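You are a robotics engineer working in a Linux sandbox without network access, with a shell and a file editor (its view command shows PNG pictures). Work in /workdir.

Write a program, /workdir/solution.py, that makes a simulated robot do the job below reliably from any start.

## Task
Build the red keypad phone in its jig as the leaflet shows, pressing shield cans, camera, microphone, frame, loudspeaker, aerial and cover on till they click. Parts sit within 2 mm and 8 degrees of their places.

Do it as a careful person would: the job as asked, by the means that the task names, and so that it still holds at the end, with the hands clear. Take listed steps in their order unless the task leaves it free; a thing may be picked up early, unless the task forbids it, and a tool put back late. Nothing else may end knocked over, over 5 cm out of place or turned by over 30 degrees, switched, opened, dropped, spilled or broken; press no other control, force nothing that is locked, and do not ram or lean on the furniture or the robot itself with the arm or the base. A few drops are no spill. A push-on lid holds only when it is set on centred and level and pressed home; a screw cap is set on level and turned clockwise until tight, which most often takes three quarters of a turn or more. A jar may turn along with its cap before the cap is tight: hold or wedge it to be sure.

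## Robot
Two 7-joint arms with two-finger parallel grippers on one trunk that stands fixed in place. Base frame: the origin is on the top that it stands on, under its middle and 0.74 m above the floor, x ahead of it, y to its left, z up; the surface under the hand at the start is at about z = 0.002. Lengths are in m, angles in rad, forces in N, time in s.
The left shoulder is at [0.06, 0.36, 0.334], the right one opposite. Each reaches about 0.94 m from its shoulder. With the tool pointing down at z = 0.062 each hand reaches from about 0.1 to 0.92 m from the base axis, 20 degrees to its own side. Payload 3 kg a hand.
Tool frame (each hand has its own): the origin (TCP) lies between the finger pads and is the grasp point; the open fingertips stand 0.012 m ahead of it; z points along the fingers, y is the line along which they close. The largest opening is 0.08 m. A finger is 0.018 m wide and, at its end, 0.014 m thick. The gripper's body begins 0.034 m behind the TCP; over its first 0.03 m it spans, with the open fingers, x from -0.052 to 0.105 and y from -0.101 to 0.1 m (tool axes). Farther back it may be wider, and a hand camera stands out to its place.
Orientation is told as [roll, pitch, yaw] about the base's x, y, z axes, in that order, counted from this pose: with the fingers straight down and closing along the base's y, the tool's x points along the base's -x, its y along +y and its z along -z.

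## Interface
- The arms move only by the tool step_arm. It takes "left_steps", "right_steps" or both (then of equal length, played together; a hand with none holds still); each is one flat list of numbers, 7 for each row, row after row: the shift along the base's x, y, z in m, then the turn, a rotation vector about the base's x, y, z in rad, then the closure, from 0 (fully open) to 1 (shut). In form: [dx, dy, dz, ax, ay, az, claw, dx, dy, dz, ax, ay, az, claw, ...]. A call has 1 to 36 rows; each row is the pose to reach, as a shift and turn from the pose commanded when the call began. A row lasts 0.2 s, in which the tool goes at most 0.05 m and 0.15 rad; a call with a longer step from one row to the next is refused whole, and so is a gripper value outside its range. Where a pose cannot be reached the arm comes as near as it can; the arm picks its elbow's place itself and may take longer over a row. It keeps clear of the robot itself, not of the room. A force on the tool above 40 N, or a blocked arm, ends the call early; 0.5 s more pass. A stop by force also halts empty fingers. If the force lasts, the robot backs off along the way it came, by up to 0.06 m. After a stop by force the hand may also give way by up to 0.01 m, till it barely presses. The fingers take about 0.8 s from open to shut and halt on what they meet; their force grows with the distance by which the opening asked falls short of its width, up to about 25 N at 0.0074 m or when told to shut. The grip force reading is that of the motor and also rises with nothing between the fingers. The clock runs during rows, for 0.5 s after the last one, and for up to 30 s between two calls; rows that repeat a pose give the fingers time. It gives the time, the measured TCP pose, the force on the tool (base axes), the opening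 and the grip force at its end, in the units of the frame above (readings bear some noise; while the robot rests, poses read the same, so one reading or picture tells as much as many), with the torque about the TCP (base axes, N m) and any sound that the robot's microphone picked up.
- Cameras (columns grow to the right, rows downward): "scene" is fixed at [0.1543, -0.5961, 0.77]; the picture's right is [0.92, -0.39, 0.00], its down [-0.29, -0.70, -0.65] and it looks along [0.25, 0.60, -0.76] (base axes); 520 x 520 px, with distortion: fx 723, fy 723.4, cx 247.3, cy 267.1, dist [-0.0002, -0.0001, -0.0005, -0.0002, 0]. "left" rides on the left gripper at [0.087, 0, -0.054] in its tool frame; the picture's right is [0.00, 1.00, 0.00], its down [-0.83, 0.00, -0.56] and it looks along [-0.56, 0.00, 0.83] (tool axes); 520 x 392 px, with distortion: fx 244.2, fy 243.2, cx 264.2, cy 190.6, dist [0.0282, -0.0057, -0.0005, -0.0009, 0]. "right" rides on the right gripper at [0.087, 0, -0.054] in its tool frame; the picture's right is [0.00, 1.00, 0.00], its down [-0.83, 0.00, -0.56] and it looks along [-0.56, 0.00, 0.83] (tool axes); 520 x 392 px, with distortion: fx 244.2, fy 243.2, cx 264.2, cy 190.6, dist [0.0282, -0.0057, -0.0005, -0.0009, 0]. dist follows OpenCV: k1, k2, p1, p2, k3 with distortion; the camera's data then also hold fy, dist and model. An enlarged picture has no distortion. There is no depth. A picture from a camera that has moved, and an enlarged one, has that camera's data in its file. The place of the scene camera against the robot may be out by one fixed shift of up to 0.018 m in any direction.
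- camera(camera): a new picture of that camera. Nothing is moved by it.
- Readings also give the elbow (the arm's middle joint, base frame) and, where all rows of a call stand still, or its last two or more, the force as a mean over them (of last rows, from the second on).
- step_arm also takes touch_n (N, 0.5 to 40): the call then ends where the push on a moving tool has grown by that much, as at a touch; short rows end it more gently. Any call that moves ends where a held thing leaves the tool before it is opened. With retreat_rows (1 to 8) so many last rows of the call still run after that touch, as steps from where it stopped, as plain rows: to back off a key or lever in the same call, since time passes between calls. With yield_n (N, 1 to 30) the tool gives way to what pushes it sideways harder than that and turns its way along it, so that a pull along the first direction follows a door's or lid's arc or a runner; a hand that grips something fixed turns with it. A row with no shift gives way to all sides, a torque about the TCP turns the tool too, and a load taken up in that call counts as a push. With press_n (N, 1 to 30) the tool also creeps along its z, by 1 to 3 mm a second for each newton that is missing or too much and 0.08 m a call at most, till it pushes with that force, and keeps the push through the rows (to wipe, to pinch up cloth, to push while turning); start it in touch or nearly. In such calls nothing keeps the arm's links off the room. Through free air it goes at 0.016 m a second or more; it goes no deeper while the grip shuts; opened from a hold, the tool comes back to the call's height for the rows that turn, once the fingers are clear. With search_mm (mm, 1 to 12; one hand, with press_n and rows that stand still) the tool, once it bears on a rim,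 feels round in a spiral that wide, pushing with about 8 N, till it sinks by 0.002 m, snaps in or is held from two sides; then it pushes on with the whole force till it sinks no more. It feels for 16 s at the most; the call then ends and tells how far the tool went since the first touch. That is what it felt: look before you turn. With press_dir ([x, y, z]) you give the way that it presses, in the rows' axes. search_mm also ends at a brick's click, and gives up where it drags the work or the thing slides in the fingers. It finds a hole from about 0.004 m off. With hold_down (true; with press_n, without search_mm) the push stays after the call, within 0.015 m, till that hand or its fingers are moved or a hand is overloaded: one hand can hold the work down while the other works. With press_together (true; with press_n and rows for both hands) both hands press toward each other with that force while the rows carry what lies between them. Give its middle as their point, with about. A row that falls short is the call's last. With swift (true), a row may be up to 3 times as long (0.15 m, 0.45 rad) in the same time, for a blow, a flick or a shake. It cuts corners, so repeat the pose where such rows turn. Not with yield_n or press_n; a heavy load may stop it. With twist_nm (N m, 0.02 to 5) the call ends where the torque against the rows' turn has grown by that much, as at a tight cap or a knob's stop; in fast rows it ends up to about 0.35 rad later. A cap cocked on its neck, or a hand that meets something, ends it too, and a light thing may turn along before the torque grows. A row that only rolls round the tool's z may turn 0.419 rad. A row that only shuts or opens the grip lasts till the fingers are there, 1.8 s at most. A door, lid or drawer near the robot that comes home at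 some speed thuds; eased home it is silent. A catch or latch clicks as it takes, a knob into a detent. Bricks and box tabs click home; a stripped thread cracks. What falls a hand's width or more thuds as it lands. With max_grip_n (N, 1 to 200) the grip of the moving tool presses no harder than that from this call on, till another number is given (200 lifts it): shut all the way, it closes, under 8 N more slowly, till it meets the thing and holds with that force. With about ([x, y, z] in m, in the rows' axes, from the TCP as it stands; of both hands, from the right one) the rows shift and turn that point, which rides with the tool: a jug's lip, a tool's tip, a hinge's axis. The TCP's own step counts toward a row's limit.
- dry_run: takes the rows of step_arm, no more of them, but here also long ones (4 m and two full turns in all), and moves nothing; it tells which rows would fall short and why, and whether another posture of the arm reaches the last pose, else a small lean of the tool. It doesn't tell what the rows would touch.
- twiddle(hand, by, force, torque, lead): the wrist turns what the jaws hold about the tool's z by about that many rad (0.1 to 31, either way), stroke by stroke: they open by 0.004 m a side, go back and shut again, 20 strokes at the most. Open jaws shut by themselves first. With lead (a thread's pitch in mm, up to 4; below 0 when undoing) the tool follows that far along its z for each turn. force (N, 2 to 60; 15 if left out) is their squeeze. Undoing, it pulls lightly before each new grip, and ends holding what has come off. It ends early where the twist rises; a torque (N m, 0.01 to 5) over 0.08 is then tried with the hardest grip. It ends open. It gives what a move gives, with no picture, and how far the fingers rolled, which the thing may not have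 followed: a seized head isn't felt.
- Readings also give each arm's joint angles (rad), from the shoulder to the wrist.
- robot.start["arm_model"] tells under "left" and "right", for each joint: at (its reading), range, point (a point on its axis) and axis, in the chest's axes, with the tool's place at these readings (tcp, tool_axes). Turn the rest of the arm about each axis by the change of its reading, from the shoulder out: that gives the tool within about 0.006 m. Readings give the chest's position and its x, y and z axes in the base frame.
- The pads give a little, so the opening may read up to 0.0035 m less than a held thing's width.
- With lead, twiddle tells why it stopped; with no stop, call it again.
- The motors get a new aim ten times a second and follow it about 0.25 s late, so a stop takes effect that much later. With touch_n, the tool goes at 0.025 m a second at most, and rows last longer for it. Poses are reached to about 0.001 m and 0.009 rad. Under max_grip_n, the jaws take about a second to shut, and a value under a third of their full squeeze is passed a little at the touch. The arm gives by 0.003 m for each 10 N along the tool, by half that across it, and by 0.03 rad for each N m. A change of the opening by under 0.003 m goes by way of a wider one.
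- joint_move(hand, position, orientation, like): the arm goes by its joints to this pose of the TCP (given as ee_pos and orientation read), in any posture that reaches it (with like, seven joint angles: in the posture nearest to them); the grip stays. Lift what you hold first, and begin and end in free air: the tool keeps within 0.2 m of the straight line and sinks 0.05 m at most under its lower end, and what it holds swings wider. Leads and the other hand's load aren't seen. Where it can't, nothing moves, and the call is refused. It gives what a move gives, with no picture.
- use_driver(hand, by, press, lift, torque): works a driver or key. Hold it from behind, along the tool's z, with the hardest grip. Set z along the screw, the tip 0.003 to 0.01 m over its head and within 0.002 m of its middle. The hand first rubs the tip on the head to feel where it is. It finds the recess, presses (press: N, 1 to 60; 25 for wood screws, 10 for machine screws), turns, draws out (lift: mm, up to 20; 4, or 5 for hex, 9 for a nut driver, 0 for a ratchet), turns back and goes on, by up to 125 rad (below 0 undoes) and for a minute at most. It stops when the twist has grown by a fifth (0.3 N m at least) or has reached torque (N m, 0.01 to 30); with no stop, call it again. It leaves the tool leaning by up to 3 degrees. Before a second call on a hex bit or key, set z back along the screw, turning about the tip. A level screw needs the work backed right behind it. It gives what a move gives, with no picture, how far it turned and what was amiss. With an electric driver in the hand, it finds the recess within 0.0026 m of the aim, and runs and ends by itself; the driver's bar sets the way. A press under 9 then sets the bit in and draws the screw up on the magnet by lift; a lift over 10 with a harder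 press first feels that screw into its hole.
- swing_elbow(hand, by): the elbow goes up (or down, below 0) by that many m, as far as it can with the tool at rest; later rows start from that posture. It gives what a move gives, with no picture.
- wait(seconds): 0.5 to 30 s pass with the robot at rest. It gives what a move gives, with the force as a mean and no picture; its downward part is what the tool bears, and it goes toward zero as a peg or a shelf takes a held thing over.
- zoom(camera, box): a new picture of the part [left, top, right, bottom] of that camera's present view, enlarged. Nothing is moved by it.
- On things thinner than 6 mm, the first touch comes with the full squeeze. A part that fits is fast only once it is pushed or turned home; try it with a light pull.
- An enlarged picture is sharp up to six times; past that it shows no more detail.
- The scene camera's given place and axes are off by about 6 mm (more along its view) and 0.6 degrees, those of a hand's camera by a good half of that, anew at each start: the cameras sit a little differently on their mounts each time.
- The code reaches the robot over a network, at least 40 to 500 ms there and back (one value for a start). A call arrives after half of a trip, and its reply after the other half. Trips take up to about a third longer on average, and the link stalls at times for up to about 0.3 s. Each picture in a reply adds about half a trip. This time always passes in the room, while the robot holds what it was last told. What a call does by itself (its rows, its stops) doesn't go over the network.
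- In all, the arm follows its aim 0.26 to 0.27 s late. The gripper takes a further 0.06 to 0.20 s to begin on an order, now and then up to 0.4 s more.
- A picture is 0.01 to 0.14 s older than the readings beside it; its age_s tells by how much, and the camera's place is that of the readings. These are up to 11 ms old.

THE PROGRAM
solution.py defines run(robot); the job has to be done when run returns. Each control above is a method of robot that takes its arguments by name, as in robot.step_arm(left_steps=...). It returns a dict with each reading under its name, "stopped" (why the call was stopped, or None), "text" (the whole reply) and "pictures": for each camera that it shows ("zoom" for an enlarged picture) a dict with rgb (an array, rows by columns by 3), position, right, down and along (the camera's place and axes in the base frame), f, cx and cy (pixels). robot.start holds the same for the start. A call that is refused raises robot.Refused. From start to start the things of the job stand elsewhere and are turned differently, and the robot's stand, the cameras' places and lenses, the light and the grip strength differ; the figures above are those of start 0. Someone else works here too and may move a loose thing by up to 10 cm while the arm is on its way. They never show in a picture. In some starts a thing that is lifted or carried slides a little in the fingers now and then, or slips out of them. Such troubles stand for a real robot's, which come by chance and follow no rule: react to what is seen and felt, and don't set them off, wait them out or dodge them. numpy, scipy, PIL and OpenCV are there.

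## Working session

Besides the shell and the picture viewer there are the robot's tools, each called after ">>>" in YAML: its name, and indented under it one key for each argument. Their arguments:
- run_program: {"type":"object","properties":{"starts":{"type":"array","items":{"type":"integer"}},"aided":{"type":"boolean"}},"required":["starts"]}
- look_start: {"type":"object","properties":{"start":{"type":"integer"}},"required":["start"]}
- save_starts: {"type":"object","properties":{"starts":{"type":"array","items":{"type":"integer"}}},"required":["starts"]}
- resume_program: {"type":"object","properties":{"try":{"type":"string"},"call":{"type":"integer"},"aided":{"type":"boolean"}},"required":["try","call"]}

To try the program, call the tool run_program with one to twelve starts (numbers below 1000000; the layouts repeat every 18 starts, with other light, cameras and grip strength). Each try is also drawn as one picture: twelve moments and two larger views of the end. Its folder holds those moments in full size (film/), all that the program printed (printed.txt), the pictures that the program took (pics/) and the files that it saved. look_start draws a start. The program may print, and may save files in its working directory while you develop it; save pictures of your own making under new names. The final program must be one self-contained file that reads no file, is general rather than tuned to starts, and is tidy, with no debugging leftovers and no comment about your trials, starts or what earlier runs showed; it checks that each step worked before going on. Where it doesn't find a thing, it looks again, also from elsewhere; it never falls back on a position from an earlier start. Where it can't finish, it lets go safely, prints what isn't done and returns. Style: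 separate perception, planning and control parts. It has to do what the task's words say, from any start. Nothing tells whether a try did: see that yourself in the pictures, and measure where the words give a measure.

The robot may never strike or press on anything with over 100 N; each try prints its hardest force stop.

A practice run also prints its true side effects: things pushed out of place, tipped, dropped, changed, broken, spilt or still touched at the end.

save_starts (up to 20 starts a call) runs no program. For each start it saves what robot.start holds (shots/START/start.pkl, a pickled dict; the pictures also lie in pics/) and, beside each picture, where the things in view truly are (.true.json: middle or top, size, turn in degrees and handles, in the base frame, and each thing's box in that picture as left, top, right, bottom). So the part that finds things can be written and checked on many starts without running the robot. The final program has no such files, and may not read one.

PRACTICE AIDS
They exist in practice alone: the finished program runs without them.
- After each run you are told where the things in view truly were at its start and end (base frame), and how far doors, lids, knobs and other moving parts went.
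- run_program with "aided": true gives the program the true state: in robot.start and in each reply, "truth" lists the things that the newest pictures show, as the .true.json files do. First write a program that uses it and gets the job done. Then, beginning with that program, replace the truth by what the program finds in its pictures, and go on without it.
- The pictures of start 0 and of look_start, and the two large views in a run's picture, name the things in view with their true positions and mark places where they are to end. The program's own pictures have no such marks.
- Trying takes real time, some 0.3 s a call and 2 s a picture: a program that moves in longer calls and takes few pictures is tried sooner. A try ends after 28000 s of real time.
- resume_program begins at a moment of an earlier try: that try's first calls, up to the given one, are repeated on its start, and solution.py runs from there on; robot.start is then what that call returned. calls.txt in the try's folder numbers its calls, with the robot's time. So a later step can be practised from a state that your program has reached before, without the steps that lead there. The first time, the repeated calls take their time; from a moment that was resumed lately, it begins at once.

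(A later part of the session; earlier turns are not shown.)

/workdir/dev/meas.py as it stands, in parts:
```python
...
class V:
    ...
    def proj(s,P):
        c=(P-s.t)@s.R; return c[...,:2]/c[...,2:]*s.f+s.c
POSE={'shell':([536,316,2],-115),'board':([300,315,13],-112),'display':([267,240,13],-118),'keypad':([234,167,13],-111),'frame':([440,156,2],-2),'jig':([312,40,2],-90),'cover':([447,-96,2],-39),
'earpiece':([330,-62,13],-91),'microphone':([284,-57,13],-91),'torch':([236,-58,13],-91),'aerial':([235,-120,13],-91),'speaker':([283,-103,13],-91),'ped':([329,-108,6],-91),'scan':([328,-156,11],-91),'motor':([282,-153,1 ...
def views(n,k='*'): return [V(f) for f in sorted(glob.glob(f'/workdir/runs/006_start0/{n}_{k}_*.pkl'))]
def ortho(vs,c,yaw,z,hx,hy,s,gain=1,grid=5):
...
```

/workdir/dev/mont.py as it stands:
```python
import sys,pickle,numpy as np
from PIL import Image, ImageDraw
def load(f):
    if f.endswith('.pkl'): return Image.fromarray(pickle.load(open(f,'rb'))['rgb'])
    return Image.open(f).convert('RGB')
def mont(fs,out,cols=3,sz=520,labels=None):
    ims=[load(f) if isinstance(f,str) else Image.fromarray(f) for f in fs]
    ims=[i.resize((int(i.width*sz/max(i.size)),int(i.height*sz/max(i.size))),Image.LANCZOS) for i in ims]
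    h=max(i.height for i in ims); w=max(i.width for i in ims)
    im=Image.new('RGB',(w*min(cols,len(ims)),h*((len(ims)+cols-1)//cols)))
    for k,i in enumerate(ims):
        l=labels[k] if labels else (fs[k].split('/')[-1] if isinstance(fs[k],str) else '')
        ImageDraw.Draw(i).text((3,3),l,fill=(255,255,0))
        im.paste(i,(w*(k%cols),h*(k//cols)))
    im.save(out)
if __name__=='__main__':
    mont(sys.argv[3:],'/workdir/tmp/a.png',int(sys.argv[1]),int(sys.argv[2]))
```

View /workdir/tmp/a.png

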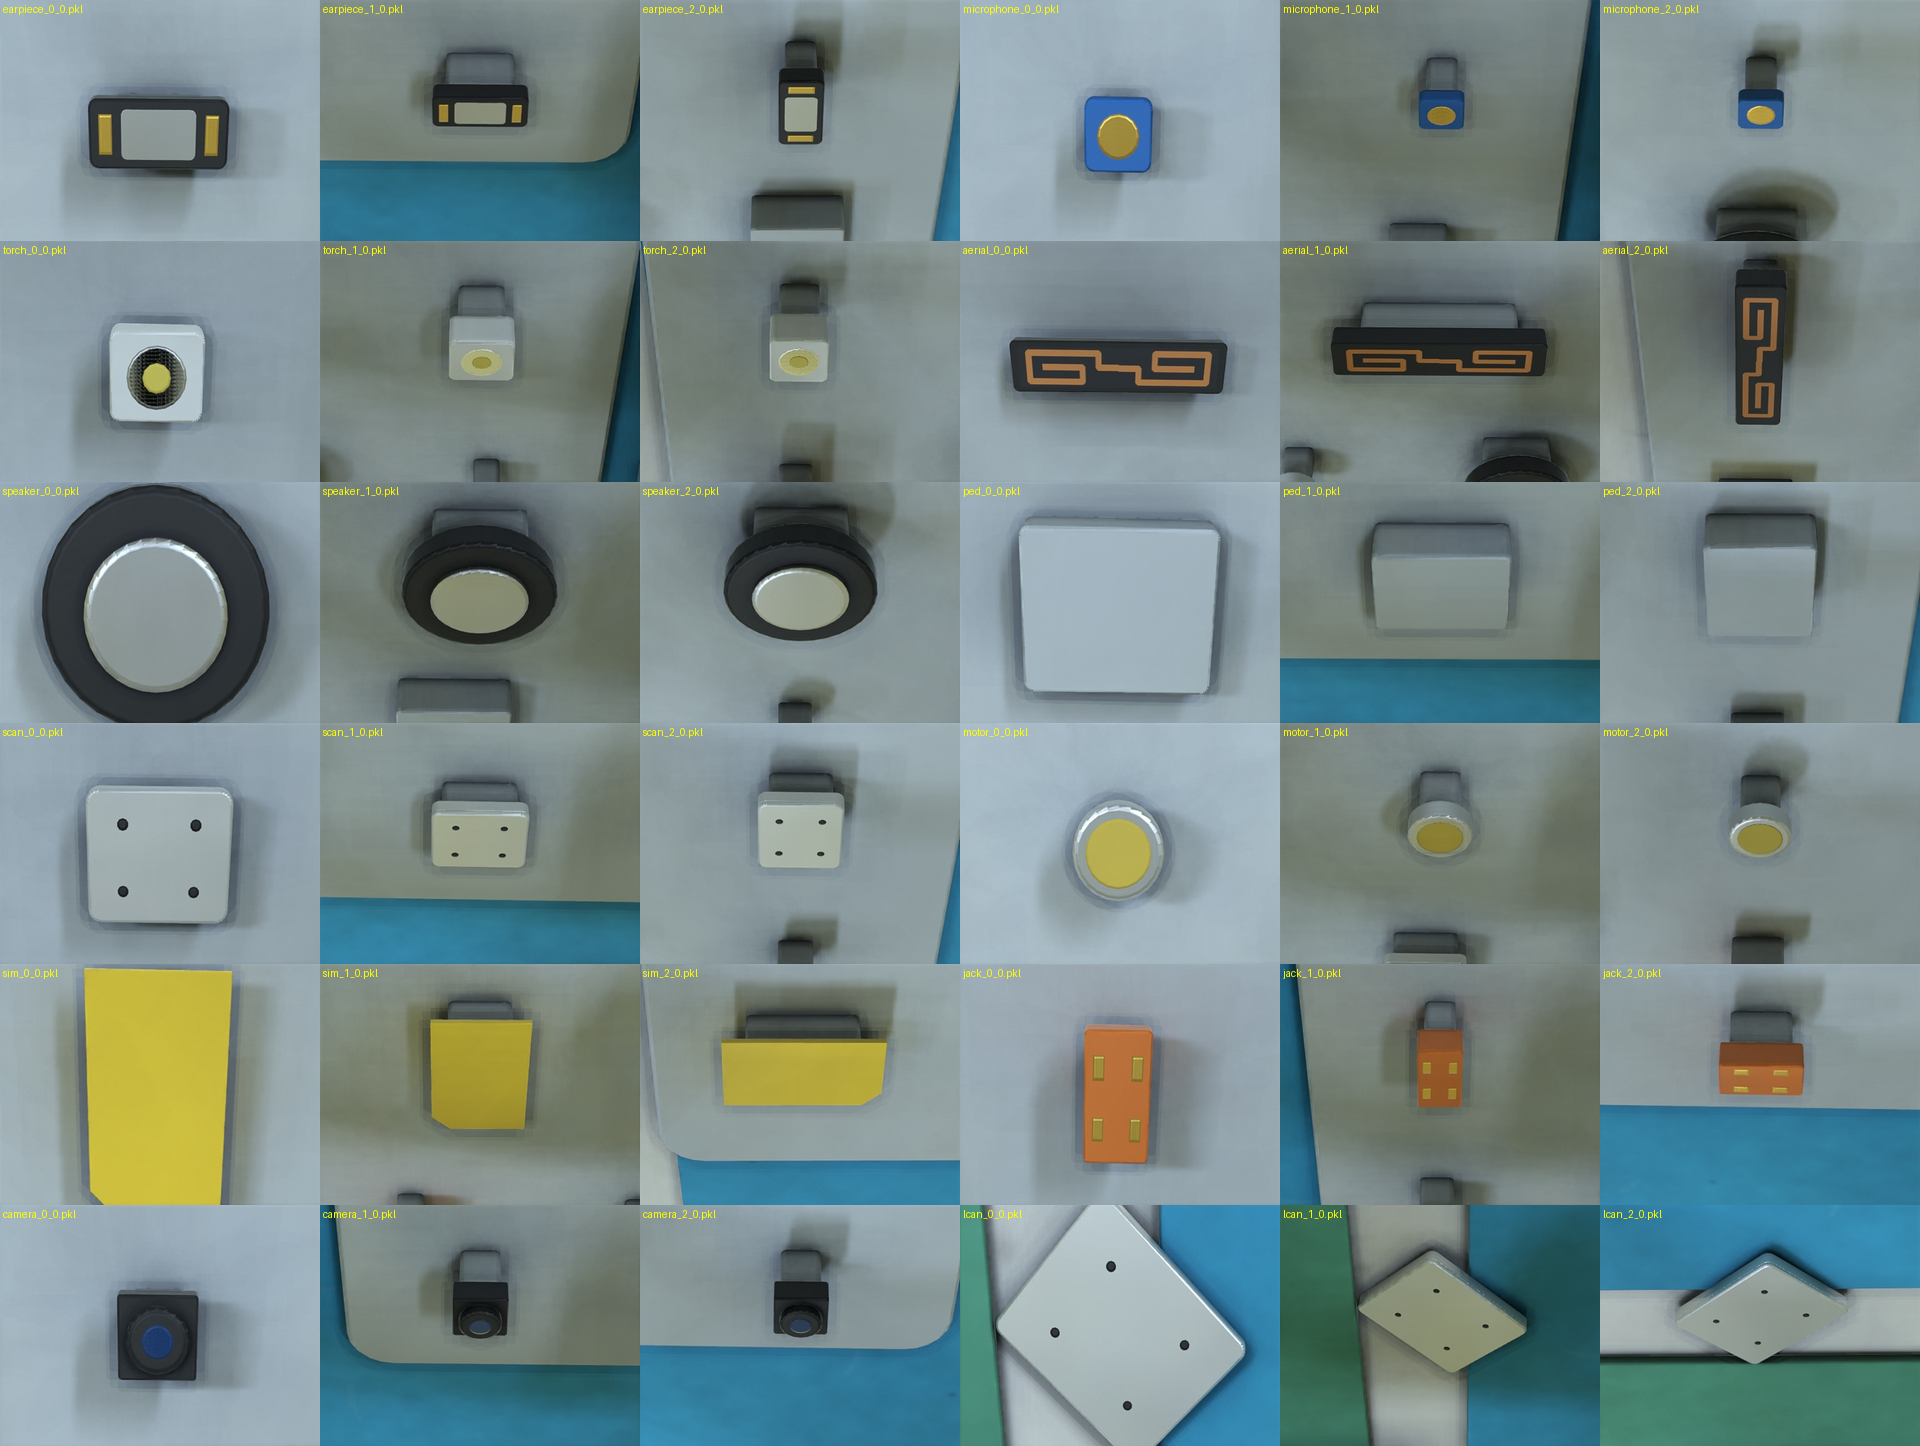

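```bash
cd /workdir
cat > dev/o1.py <<'E'
import sys; sys.path.insert(0,'dev')
from meas import *
ims=[]
for n,z in (('shell',3),('board',1.2),('frame',4)):
    c,y=POSE[n]; ims.append(ortho(views(n,0),np.array(c)+[-1,-.7,0],y,z,30,67,10,gain=2 if n=='frame' else 1.3,grid=5))
Image.fromarray(np.hstack(ims)).save('tmp/a.png')
E
python dev/o1.py; ls runs/006_start0 | tr '\n' ' '
```

```text
aerial_0_0.pkl aerial_1_0.pkl aerial_2_0.pkl battery_0_0.pkl board_0_0.pkl board_0_1.pkl board_0_2.pkl board_1_0.pkl board_1_1.pkl board_1_2.pkl board_2_0.pkl board_2_1.pkl board_2_2.pkl board_3_0.pkl board_3_1.pkl board_3_2.pkl calls.txt camera_0_0.pkl camera_1_0.pkl camera_2_0.pkl cover_0_0.pkl cover_1_0.pkl cover_2_0.pkl display_0_0.pkl display_1_0.pkl display_2_0.pkl earpiece_0_0.pkl earpiece_1_0.pkl earpiece_2_0.pkl film film.png frame_0_0.pkl frame_0_1.pkl frame_0_2.pkl frame_1_0.pkl frame_1_1.pkl frame_1_2.pkl frame_2_0.pkl frame_2_1.pkl frame_2_2.pkl frame_3_0.pkl frame_3_1.pkl frame_3_2.pkl jack_0_0.pkl jack_1_0.pkl jack_2_0.pkl jig_0_0.pkl jig_0_1.pkl jig_1_0.pkl jig_1_1.pkl jig_2_0.pkl jig_2_1.pkl jig_3_0.pkl jig_3_1.pkl keypad_0_0.pkl keypad_1_0.pkl keypad_2_0.pkl lcan_0_0.pkl lcan_1_0.pkl lcan_2_0.pkl microphone_0_0.pkl microphone_1_0.pkl microphone_2_0.pkl motor_0_0.pkl motor_1_0.pkl motor_2_0.pkl ped_0_0.pkl ped_1_0.pkl ped_2_0.pkl pics printed.txt scan_0_0.pkl scan_1_0.pkl scan_2_0.pkl shell_0_0.pkl shell_0_1.pkl shell_0_2.pkl shell_1_0.pkl shell_1_1.pkl shell_1_2.pkl shell_2_0.pkl shell_2_1.pkl shell_2_2.pkl shell_3_0.pkl shell_3_1.pkl shell_3_2.pkl sim_0_0.pkl sim_1_0.pkl sim_2_0.pkl solution.py speaker_0_0.pkl speaker_1_0.pkl speaker_2_0.pkl torch_0_0.pkl torch_1_0.pkl torch_2_0.pkl 
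```

View /workdir/tmp/a.png

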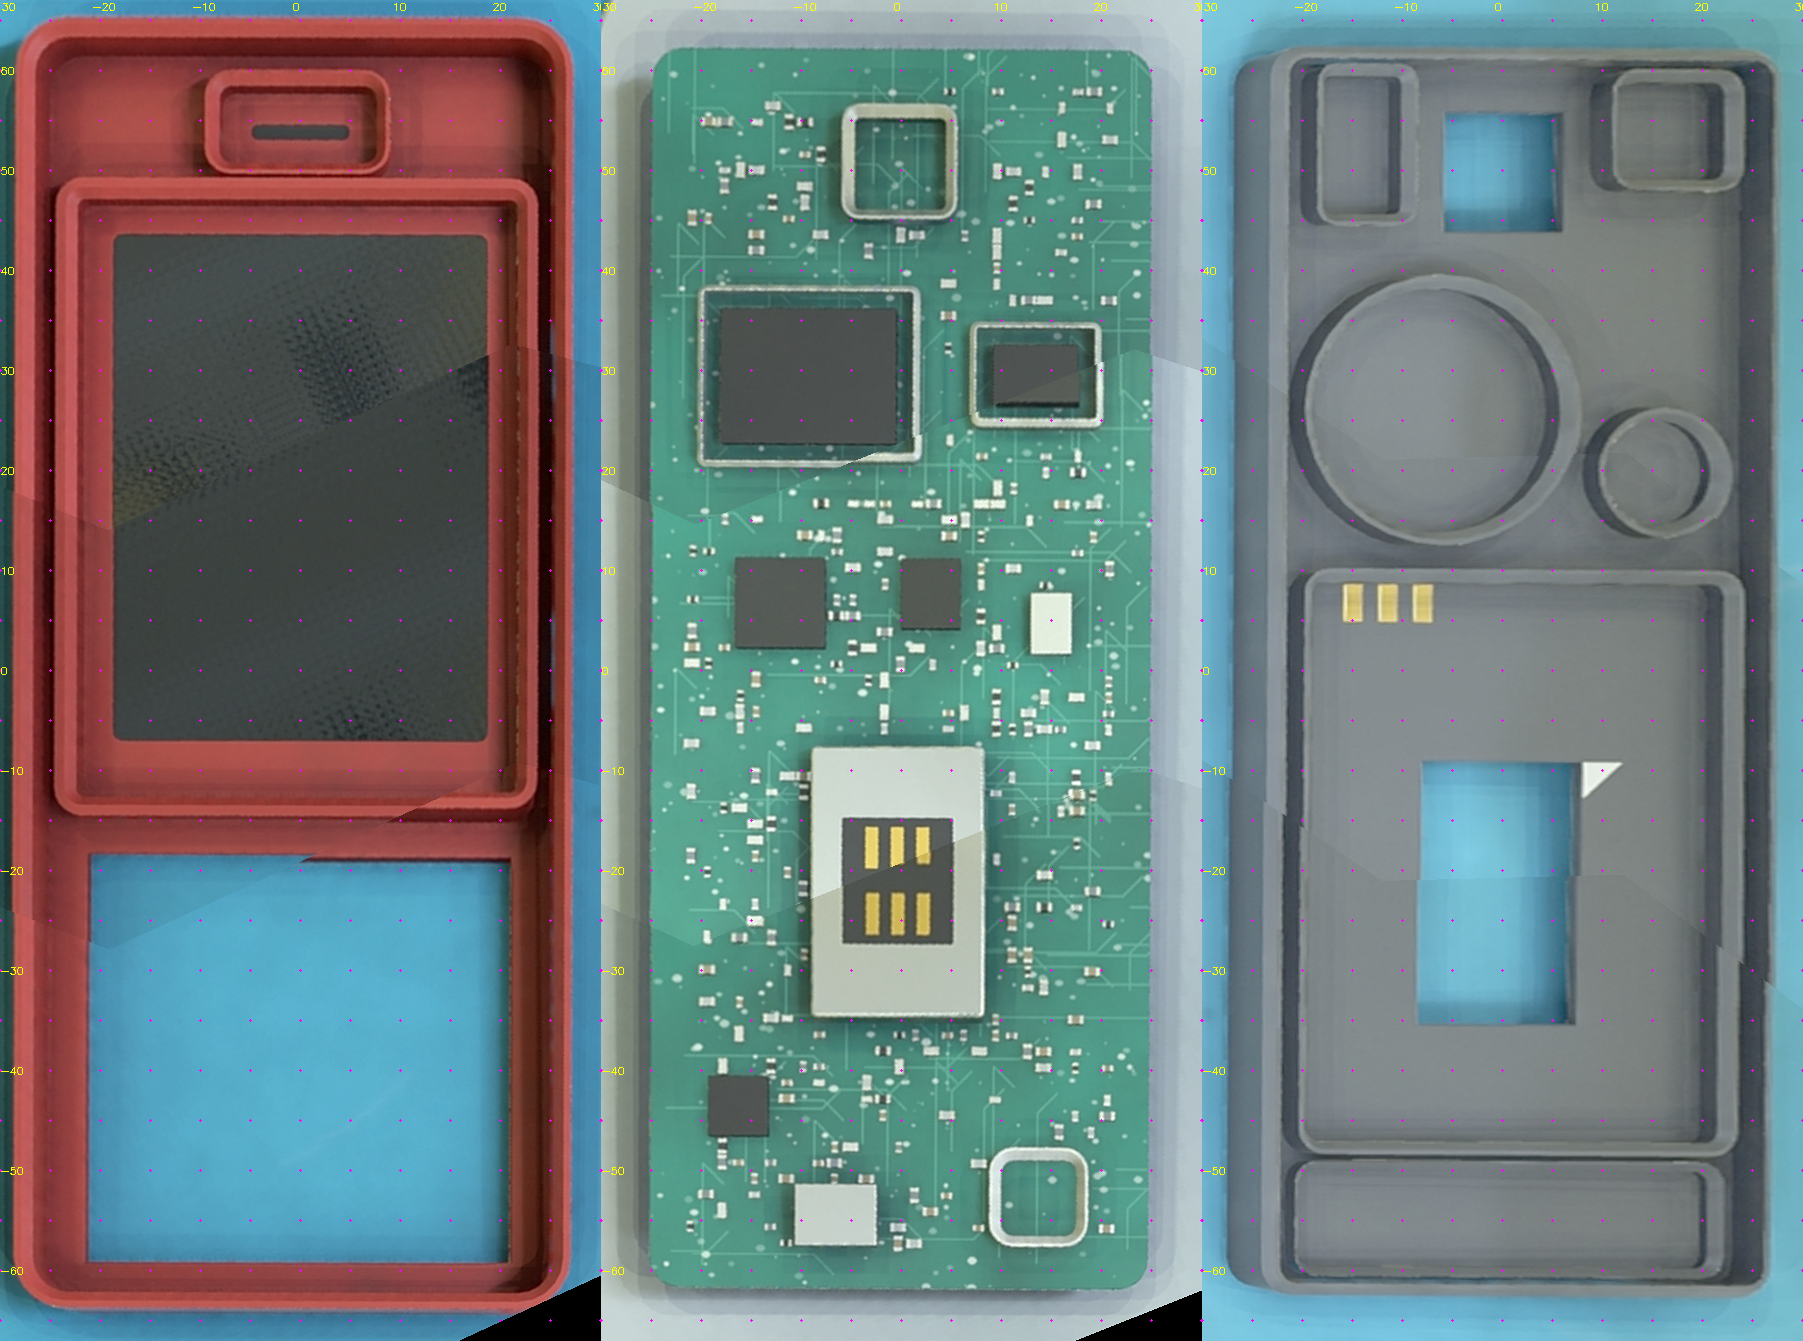

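```bash
cd /workdir && cat > dev/tomo.py <<'E'
import sys; sys.path.insert(0,'dev')
from meas import *
from scipy.ndimage import gaussian_filter1d as g1
def v10(n): return [V(f) for f in sorted(glob.glob(f'/workdir/runs/010_start0/{n}_*.pkl'))]
def tomo(vs,c,yaw,axis,lo,hi,a0,a1,zlo,zhi,s=24,k=6):
    """section along axis ('x' or 'y') from lo..hi, averaged over other coord a0..a1"""
    us=np.arange(lo*s,hi*s+1)/s; zs=np.arange(zhi*s,zlo*s-1,-1)/s; U,Z=np.meshgrid(us,zs)
    R=Rot.from_euler('z',yaw,degrees=True).as_matrix(); acc=[];
    for v in vs:
        im=np.log(v.rgb.astype('f4')+12); tot=0;n=0
        for a in np.linspace(a0,a1,7):
            P=np.stack([U,0*U+a,Z] if axis=='x' else [0*U+a,U,Z],-1)@R.T+c
            u=v.proj(P).astype('f4'); ok=(u[...,0]>1)&(u[...,0]<518)&(u[...,1]>1)&(u[...,1]<390)
            t=cv2.remap(im,u[...,0],u[...,1],cv2.INTER_CUBIC); g=np.linalg.norm(g1(t,1.5,axis=1,order=1),axis=2)*s
            tot=tot+g*ok;n=n+ok
        if np.mean(n>0)>.1: acc.append(np.where(n>2,np.tanh(tot/np.maximum(n,1)/ (k/6)),np.nan))
    m=np.nan_to_num(np.nanmean(acc,0)); out=cv2.cvtColor((255*m).astype('u1'),cv2.COLOR_GRAY2RGB)
    for x in range(int(np.ceil(lo)),int(hi)+1):
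        for z in range(int(np.ceil(zlo)),int(zhi)+1): out[min(int((zhi-z)*s),len(zs)-1),min(int((x-lo)*s),len(us)-1)]=(255,0,255)
        if x%2==0: cv2.putText(out,'%d'%x,(int((x-lo)*s)-8,10),0,.35,(255,255,0))
    for z in range(int(np.ceil(zlo)),int(zhi)+1):
        if z%2==0: cv2.putText(out,'%d'%z,(0,int((zhi-z)*s)+4),0,.35,(0,255,0))
    return out
def stack(ims,f='tmp/a.png'):
    w=max(i.shape[1] for i in ims); Image.fromarray(np.vstack([np.pad(i,((0,4),(0,w-i.shape[1]),(0,0)),constant_values=90) for i in ims])).save(f)
if __name__=='__main__':
    c,y=POSE['shell']; c=np.array(c)+[-1,-.7,0]; vs=views('shell')
    stack([tomo(vs,c,y,'x',-30,30,10,25,-1,10),tomo(vs,c,y,'x',-30,30,-45,-35,-1,10),tomo(vs,c,y,'x',-30,30,53,55,-1,10),tomo(vs,c,y,'y',30,67,-3,3,-1,10),tomo(vs,c,y,'y',-67,0,-8,8,-1,10)])
E
python dev/tomo.py 2>&1 | grep -v Warn
```

```text
(no output)
```

View /workdir/tmp/a.png

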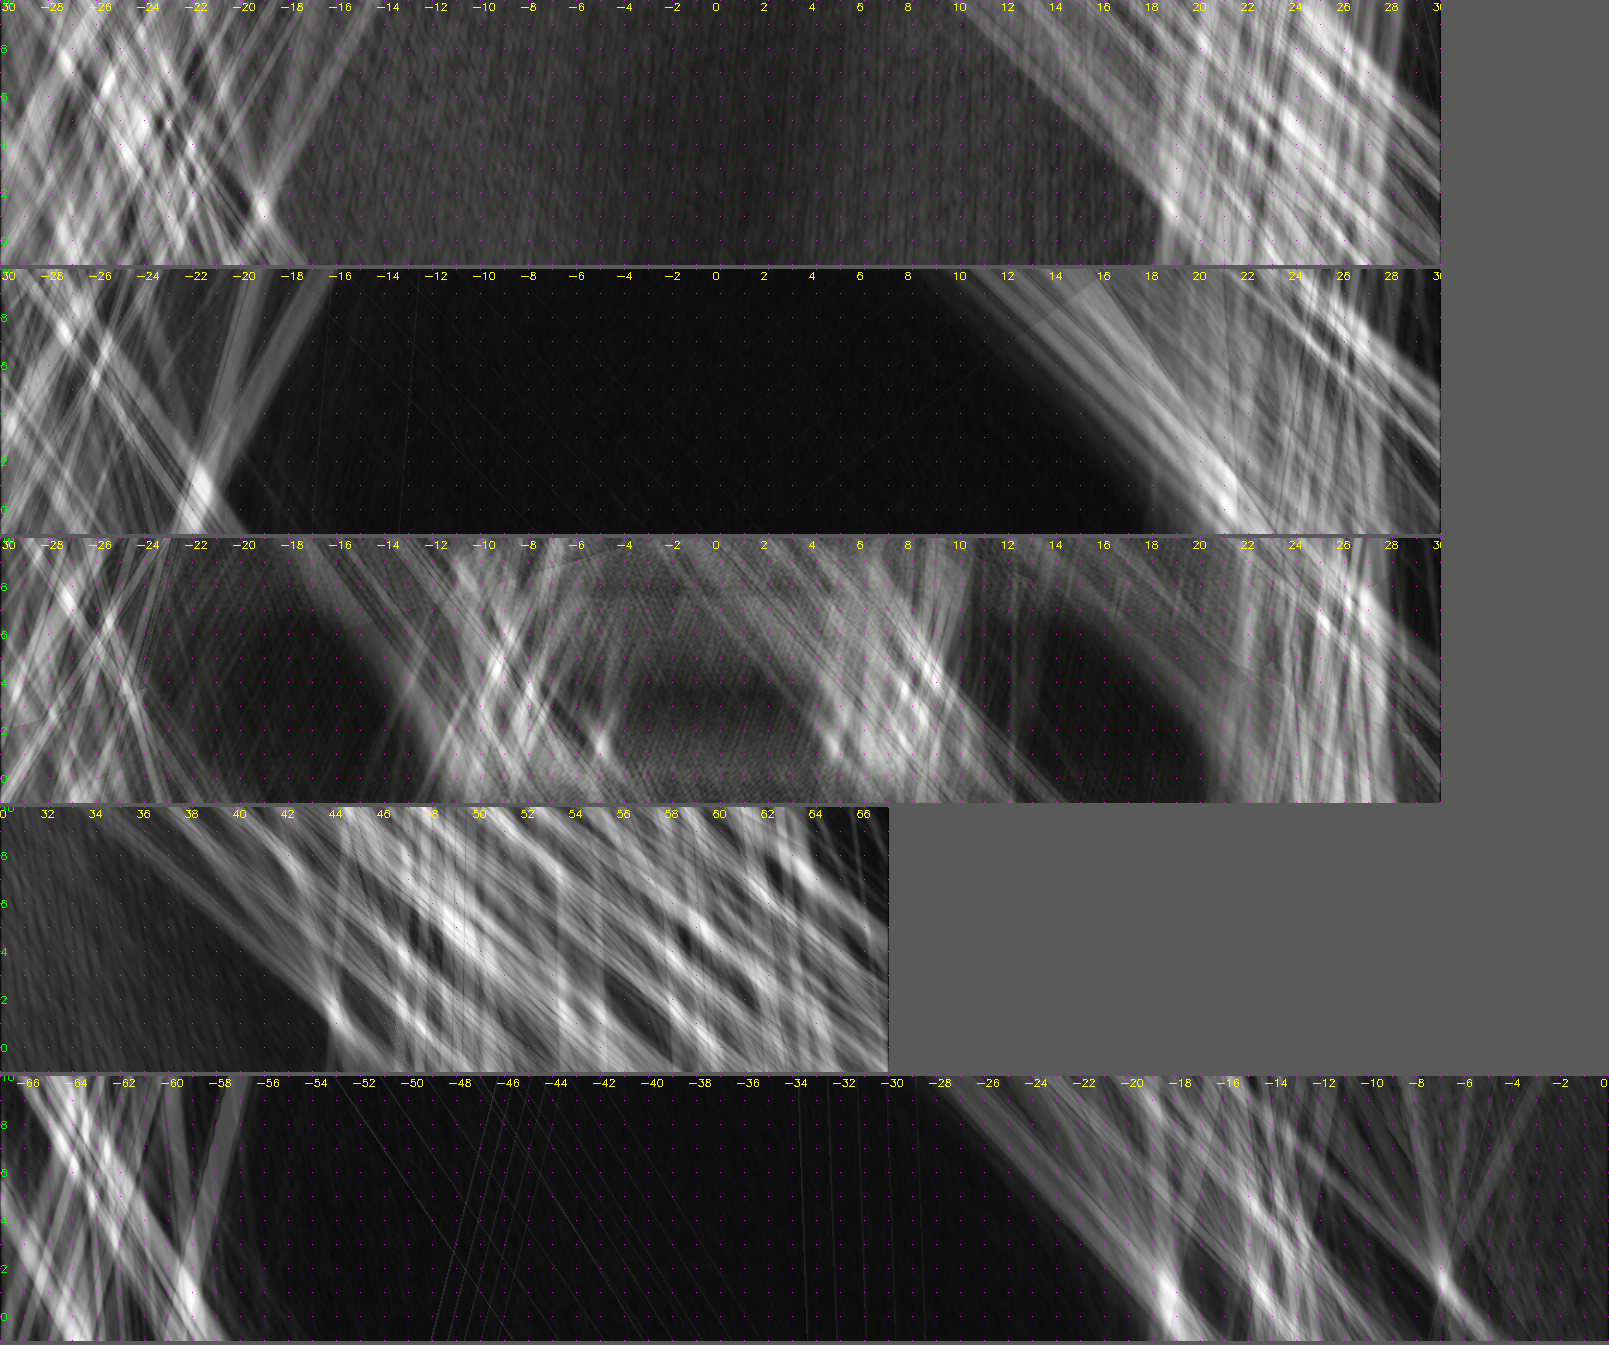

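```bash
cd /workdir && cat > dev/t2.py <<'E'
import sys; sys.path.insert(0,'dev')
from tomo import *
c,y=POSE['board']; c=np.array(c)+[-1,-.7,0]; vs=views('board')
a=[tomo(vs,c,y,'x',-27,27,47,54,-1,6,k=9),tomo(vs,c,y,'x',-27,27,27,32,-1,6,k=9),tomo(vs,c,y,'x',-27,27,-13,-9,-1,6,k=9),tomo(vs,c,y,'x',-27,27,-55,-51,-1,6,k=9)]
c,y=POSE['frame']; c=np.array(c)+[-1,-.7,0]; vs=views('frame',0)+views('frame',1)+views('frame',2)
a+=[tomo(vs,c,y,'x',-27,27,50,54,-1,9,k=2),tomo(vs,c,y,'x',-27,27,-30,-15,-1,9,k=2),tomo(vs,c,y,'y',-65,-5,-5,5,-1,9,k=2)]
stack(a)
E
python dev/t2.py 2>&1 | grep -v Warn; cp tmp/a.png tmp/b.png; R=runs/006_start0; python dev/mont.py 3 520 $R/frame_1_0.pkl $R/frame_1_1.pkl $R/frame_1_2.pkl $R/frame_2_0.pkl $R/frame_2_1.pkl $R/frame_2_2.pkl $R/display_0_0.pkl $R/keypad_0_0.pkl $R/keypad_1_0.pkl; python -c "
from PIL import Image; import numpy as np
a=np.array(Image.open('tmp/a.png')).astype(float); a[:784]=255*(a[:784]/255)**.55; Image.fromarray(a.astype('u1')).save('tmp/a.png')"
```

```text
(no output)
```

View /workdir/tmp/b.png

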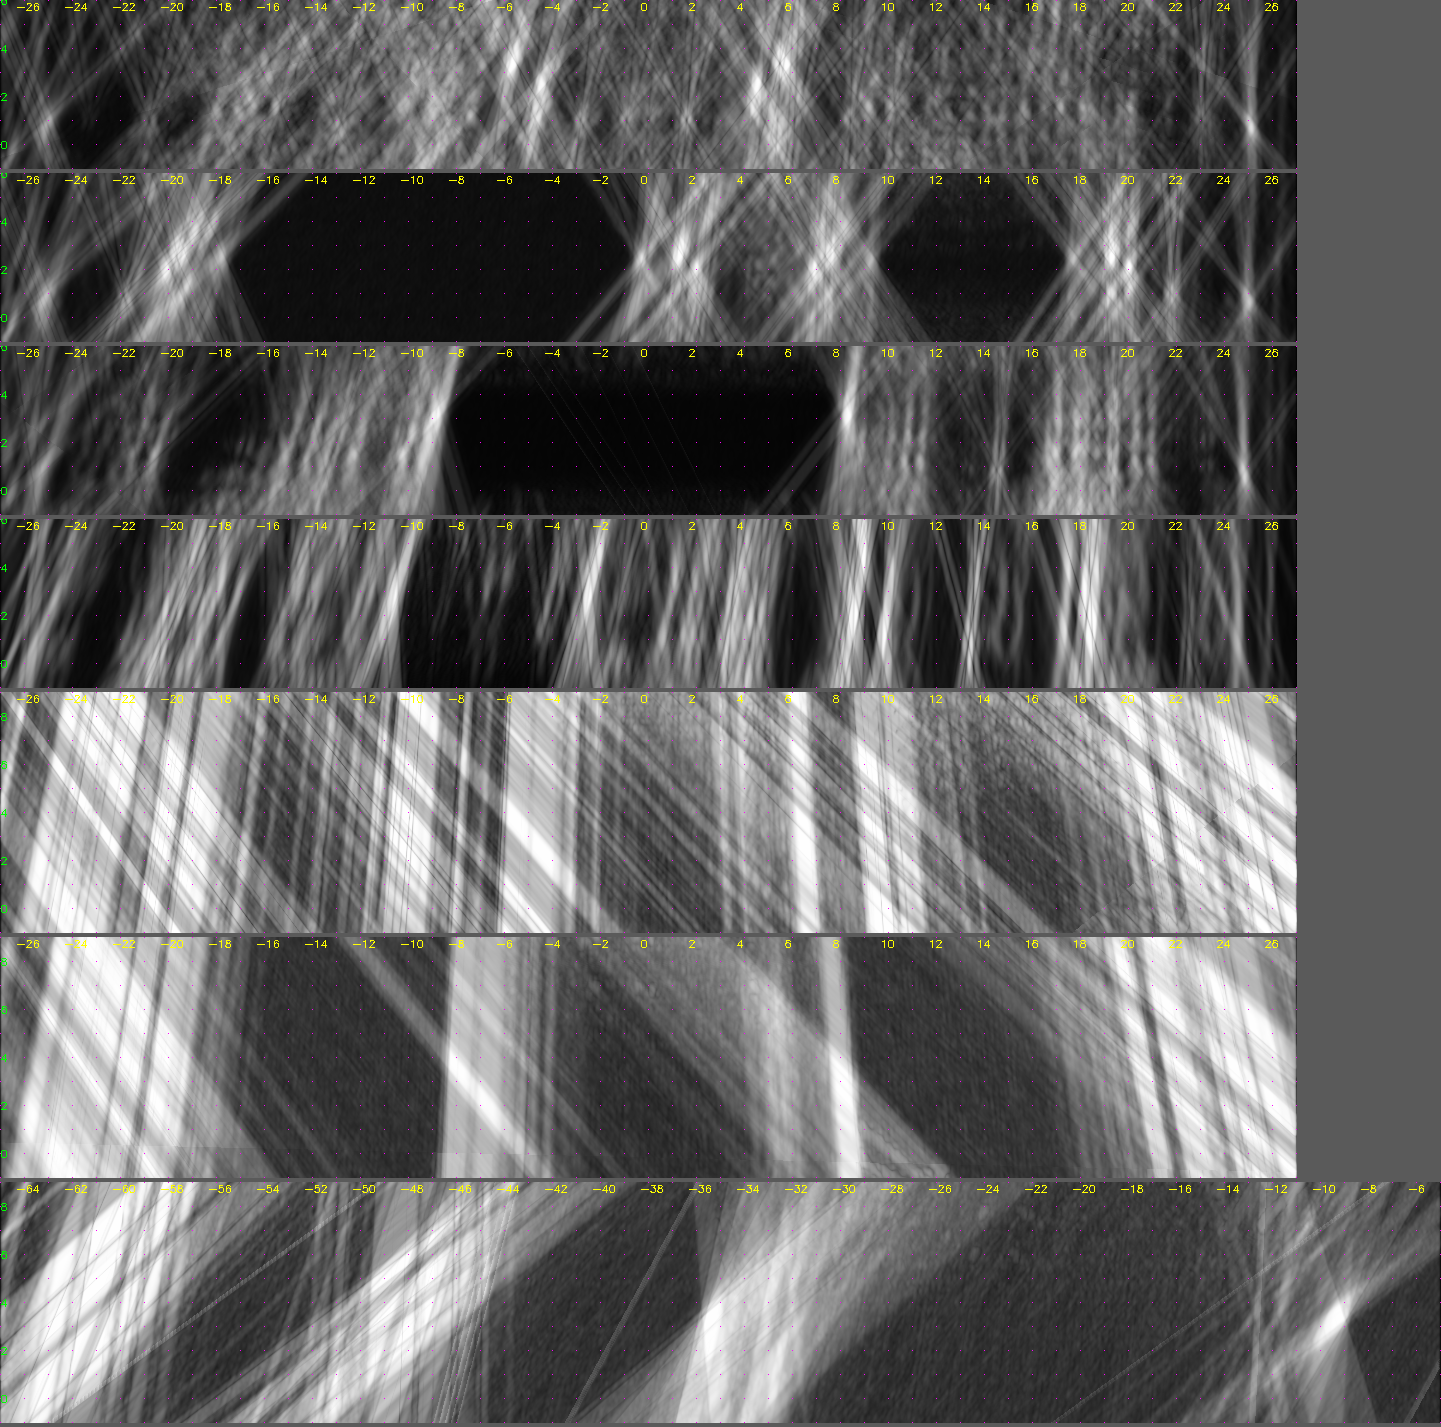

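View /workdir/tmp/a.png

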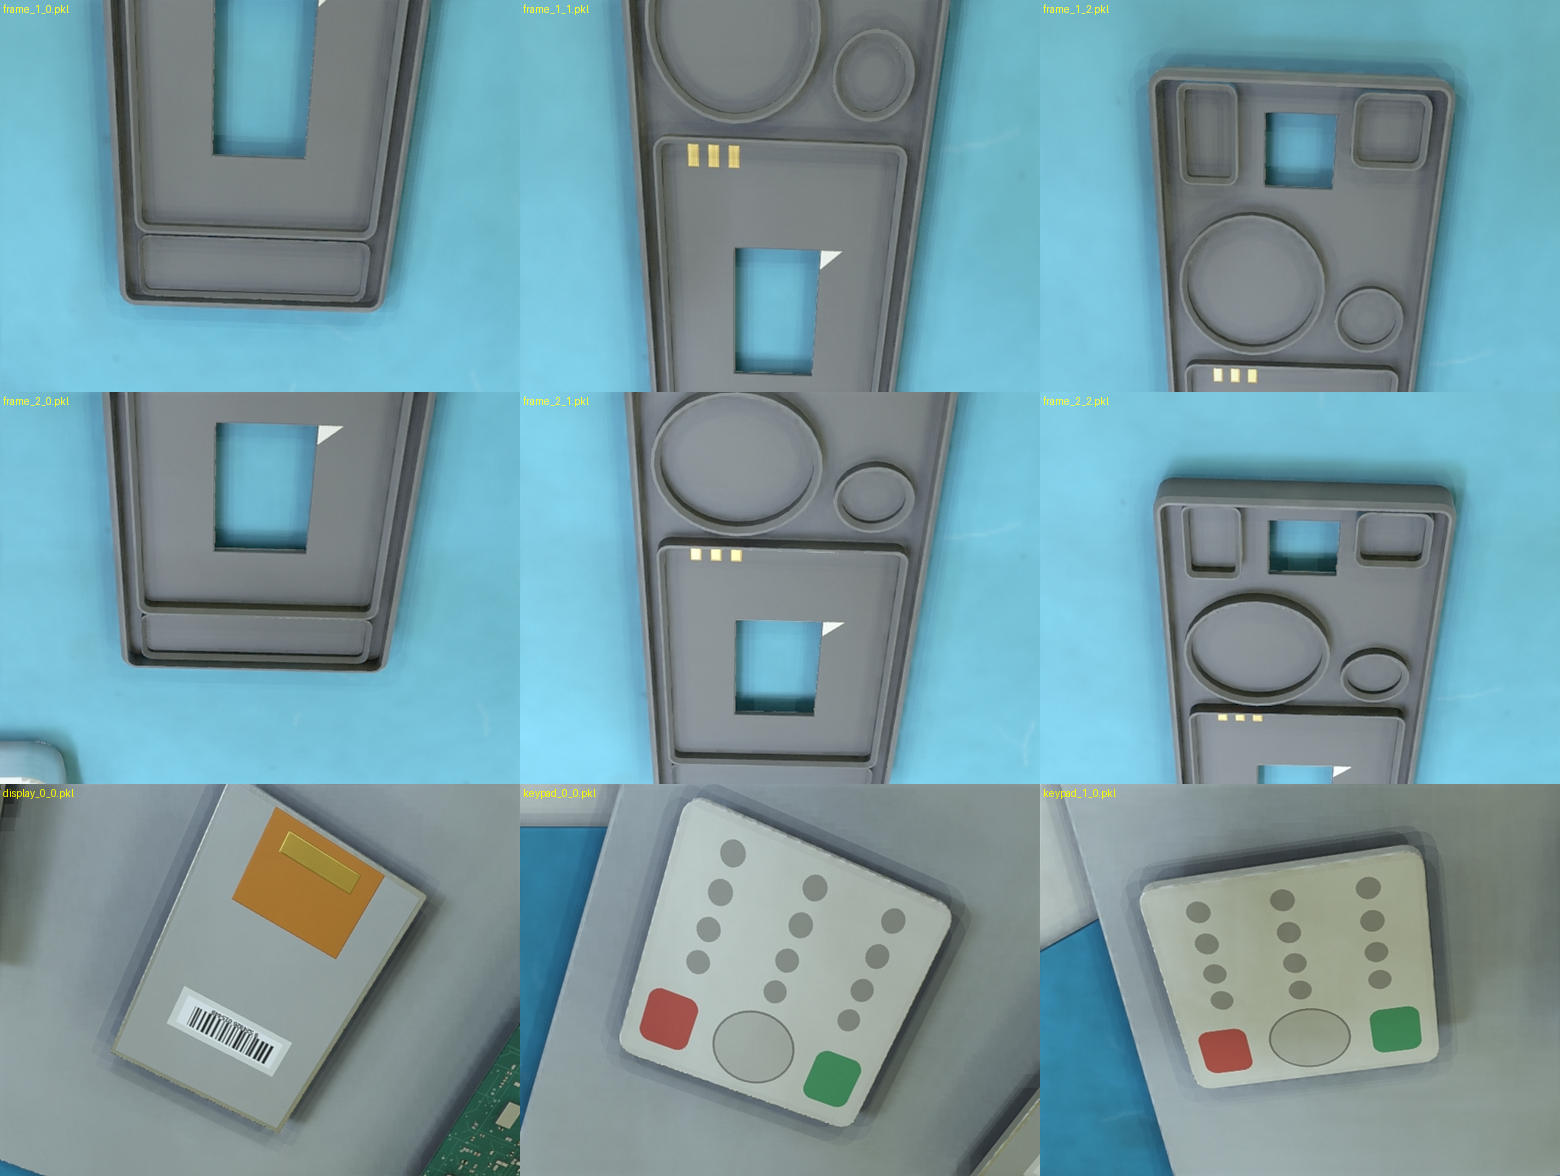

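```bash
cd /workdir && cat > dev/o2.py <<'E'
import sys; sys.path.insert(0,'dev')
from tomo import *
def o(n,vs,z,hx,hy,s,grid=5,gain=1.2):
    c,y=POSE[n]; return ortho(vs,np.array(c)+[-1,-.7,0],y,z,hx,hy,s,gain=gain,grid=grid)
def hs(ims):
    h=max(i.shape[0] for i in ims); return np.hstack([np.pad(i,((0,h-i.shape[0]),(0,4),(0,0))) for i in ims])
r1=hs([o('jig',v10('jig_0'),10,50,85,5),o('cover',v10('cover_1')[:1],12,30,67,6),o('display',views('display',0),2.5,25,33,8),o('battery',v10('battery_1'),6.5,25,33,8)])
r2=hs([o('keypad',views('keypad',0),4.5,28,27,8),o('aerial',v10('aerial_0'),4,22,8,14,2),o('sim',v10('sim_1'),.8,10,15,14,2),o('lcan',v10('lcan_0'),3,14,12,14,2)])
r3=hs([o(n,v10(n+'_0'),z,h,h,14,2,1.6) for n,z,h in [('earpiece',3,9),('microphone',2,5),('torch',6,7),('speaker',5,13),('scan',3,9),('motor',3,6),('jack',5,8),('camera',4,6)]])
stack([r1,r2,r3])
E
python dev/o2.py; python - <<'E'
import json,glob
S={}
for f in glob.glob('/workdir/shots/*/pics/*.true.json'):
    for t in json.load(open(f)) if isinstance(json.load(open(f)),list) else json.load(open(f))['things']:
        S.setdefault(t['name'],t)
for k,v in S.items(): print(v)
E
```

```text
{'name': 'front shell', 'centre': [0.453, 0.383, 0.006], 'size': [0.054, 0.128, 0.008], 'yaw': 11.0, 'tilt': 0, 'foot_top_z': [0.002, 0.01], 'box': [95, 51, 125, 77]}
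{'name': 'keypad', 'centre': [0.282, 0.15, 0.015], 'size': [0.05, 0.047, 0.005], 'yaw': -60.0, 'tilt': 0, 'foot_top_z': [0.013, 0.018], 'box': [35, 155, 82, 187]}
{'name': 'display', 'centre': [0.245, 0.221, 0.015], 'size': [0.043, 0.059, 0.003], 'yaw': -67.0, 'tilt': 0, 'foot_top_z': [0.013, 0.016], 'box': [-12, 135, 38, 172]}
{'name': 'earpiece', 'centre': [0.302, -0.124, 0.015], 'size': [0.015, 0.007, 0.003], 'yaw': -85.0, 'tilt': 0, 'foot_top_z': [0.013, 0.016], 'box': [170, 287, 181, 298]}
{'name': 'circuit board', 'centre': [0.208, 0.294, 0.015], 'size': [0.05, 0.124, 0.004], 'yaw': -61.0, 'tilt': 0, 'foot_top_z': [0.013, 0.017], 'box': [-26, 142, -19, 150]}
{'name': 'vibration motor', 'centre': [0.264, -0.22, 0.015], 'size': [0.01, 0.01, 0.003], 'yaw': -85.0, 'tilt': 0, 'foot_top_z': [0.013, 0.016], 'box': [188, 358, 197, 366]}
{'name': 'earphone jack', 'centre': [0.267, -0.263, 0.016], 'size': [0.007, 0.013, 0.005], 'yaw': -85.0, 'tilt': 0, 'foot_top_z': [0.013, 0.018], 'box': [211, 381, 223, 394]}
{'name': 'torch module', 'centre': [0.208, -0.13, 0.016], 'size': [0.01, 0.009, 0.006], 'yaw': -85.0, 'tilt': 0, 'foot_top_z': [0.013, 0.019], 'box': [106, 326, 117, 338]}
{'name': 'sim card', 'centre': [0.218, -0.255, 0.013], 'size': [0.015, 0.025, 0.001], 'yaw': -85.0, 'tilt': 0, 'foot_top_z': [0.013, 0.014], 'box': [164, 396, 188, 417]}
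{'name': 'phone battery', 'centre': [0.152, -0.051, 0.004], 'size': [0.04, 0.055, 0.007], 'yaw': 109.0, 'tilt': 0, 'foot_top_z': [0.0, 0.007], 'box': [31, 292, 69, 329]}
{'name': 'large shield can', 'centre': [0.473, 0.095, 0.007], 'size': [0.024, 0.02, 0.003], 'yaw': -105.0, 'tilt': 0, 'foot_top_z': [0.006, 0.008], 'box': [185, 136, 203, 150]}
{'name': 'small shield can', 'centre': [0.31, -0.218, 0.012], 'size': [0.015, 0.013, 0.003], 'yaw': -85.0, 'tilt': 0, 'foot_top_z': [0.011, 0.014], 'box': [217, 335, 232, 349]}
{'name': 'phone camera', 'centre': [0.313, -0.26, 0.016], 'size': [0.008, 0.008, 0.006], 'yaw': -85.0, 'tilt': 0, 'foot_top_z': [0.013, 0.019], 'box': [242, 359, 252, 369]}
{'name': 'microphone', 'centre': [0.256, -0.124, 0.014], 'size': [0.007, 0.007, 0.002], 'yaw': -85.0, 'tilt': 0, 'foot_top_z': [0.013, 0.016], 'box': [140, 307, 148, 314]}
{'name': 'inner frame', 'centre': [0.469, 0.106, 0.005], 'size': [0.05, 0.124, 0.007], 'yaw': -3.0, 'tilt': 0, 'foot_top_z': [0.002, 0.009], 'box': [153, 111, 223, 172]}
{'name': 'round loudspeaker', 'centre': [0.26, -0.17, 0.016], 'size': [0.024, 0.024, 0.006], 'yaw': -85.0, 'tilt': 0, 'foot_top_z': [0.013, 0.019], 'box': [156, 325, 177, 343]}
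{'name': 'aerial', 'centre': [0.229, -0.147, 0.015], 'size': [0.04, 0.009, 0.004], 'yaw': -89.0, 'tilt': 0, 'foot_top_z': [0.013, 0.018], 'box': [316, 235, 337, 247]}
{'name': 'back cover', 'centre': [0.43, -0.012, 0.008], 'size': [0.054, 0.128, 0.012], 'yaw': 4.0, 'tilt': 0, 'foot_top_z': [0.002, 0.014], 'box': [182, 189, 247, 246]}
{'name': 'leaflet', 'centre': [0.604, 0.042, 0.135], 'size': [0.42, 0.193, 0.265], 'yaw': -91.0, 'tilt': 0, 'foot_top_z': [0.002, 0.267], 'box': [19, 11, 257, 256]}
{'name': 'eyecup', 'centre': [0.435, -0.08, 0.012], 'size': [0.038, 0.036, 0.019], 'yaw': -90.0, 'tilt': 0, 'foot_top_z': [0.002, 0.021], 'box': [431, 410, 454, 432]}
{'name': 'pillar', 'centre': [0.345, -0.095, 0.086], 'size': [0.03, 0.03, 0.148], 'yaw': -90.0, 'tilt': 0, 'foot_top_z': [0.012, 0.16], 'box': [405, 416, 447, 462]}
{'name': 'clamp knob', 'centre': [0.315, 0.0, 0.014], 'size': [0.034, 0.034, 0.023], 'yaw': -90.0, 'tilt': 0, 'foot_top_z': [0.002, 0.025], 'box': [356, 406, 376, 425]}
```

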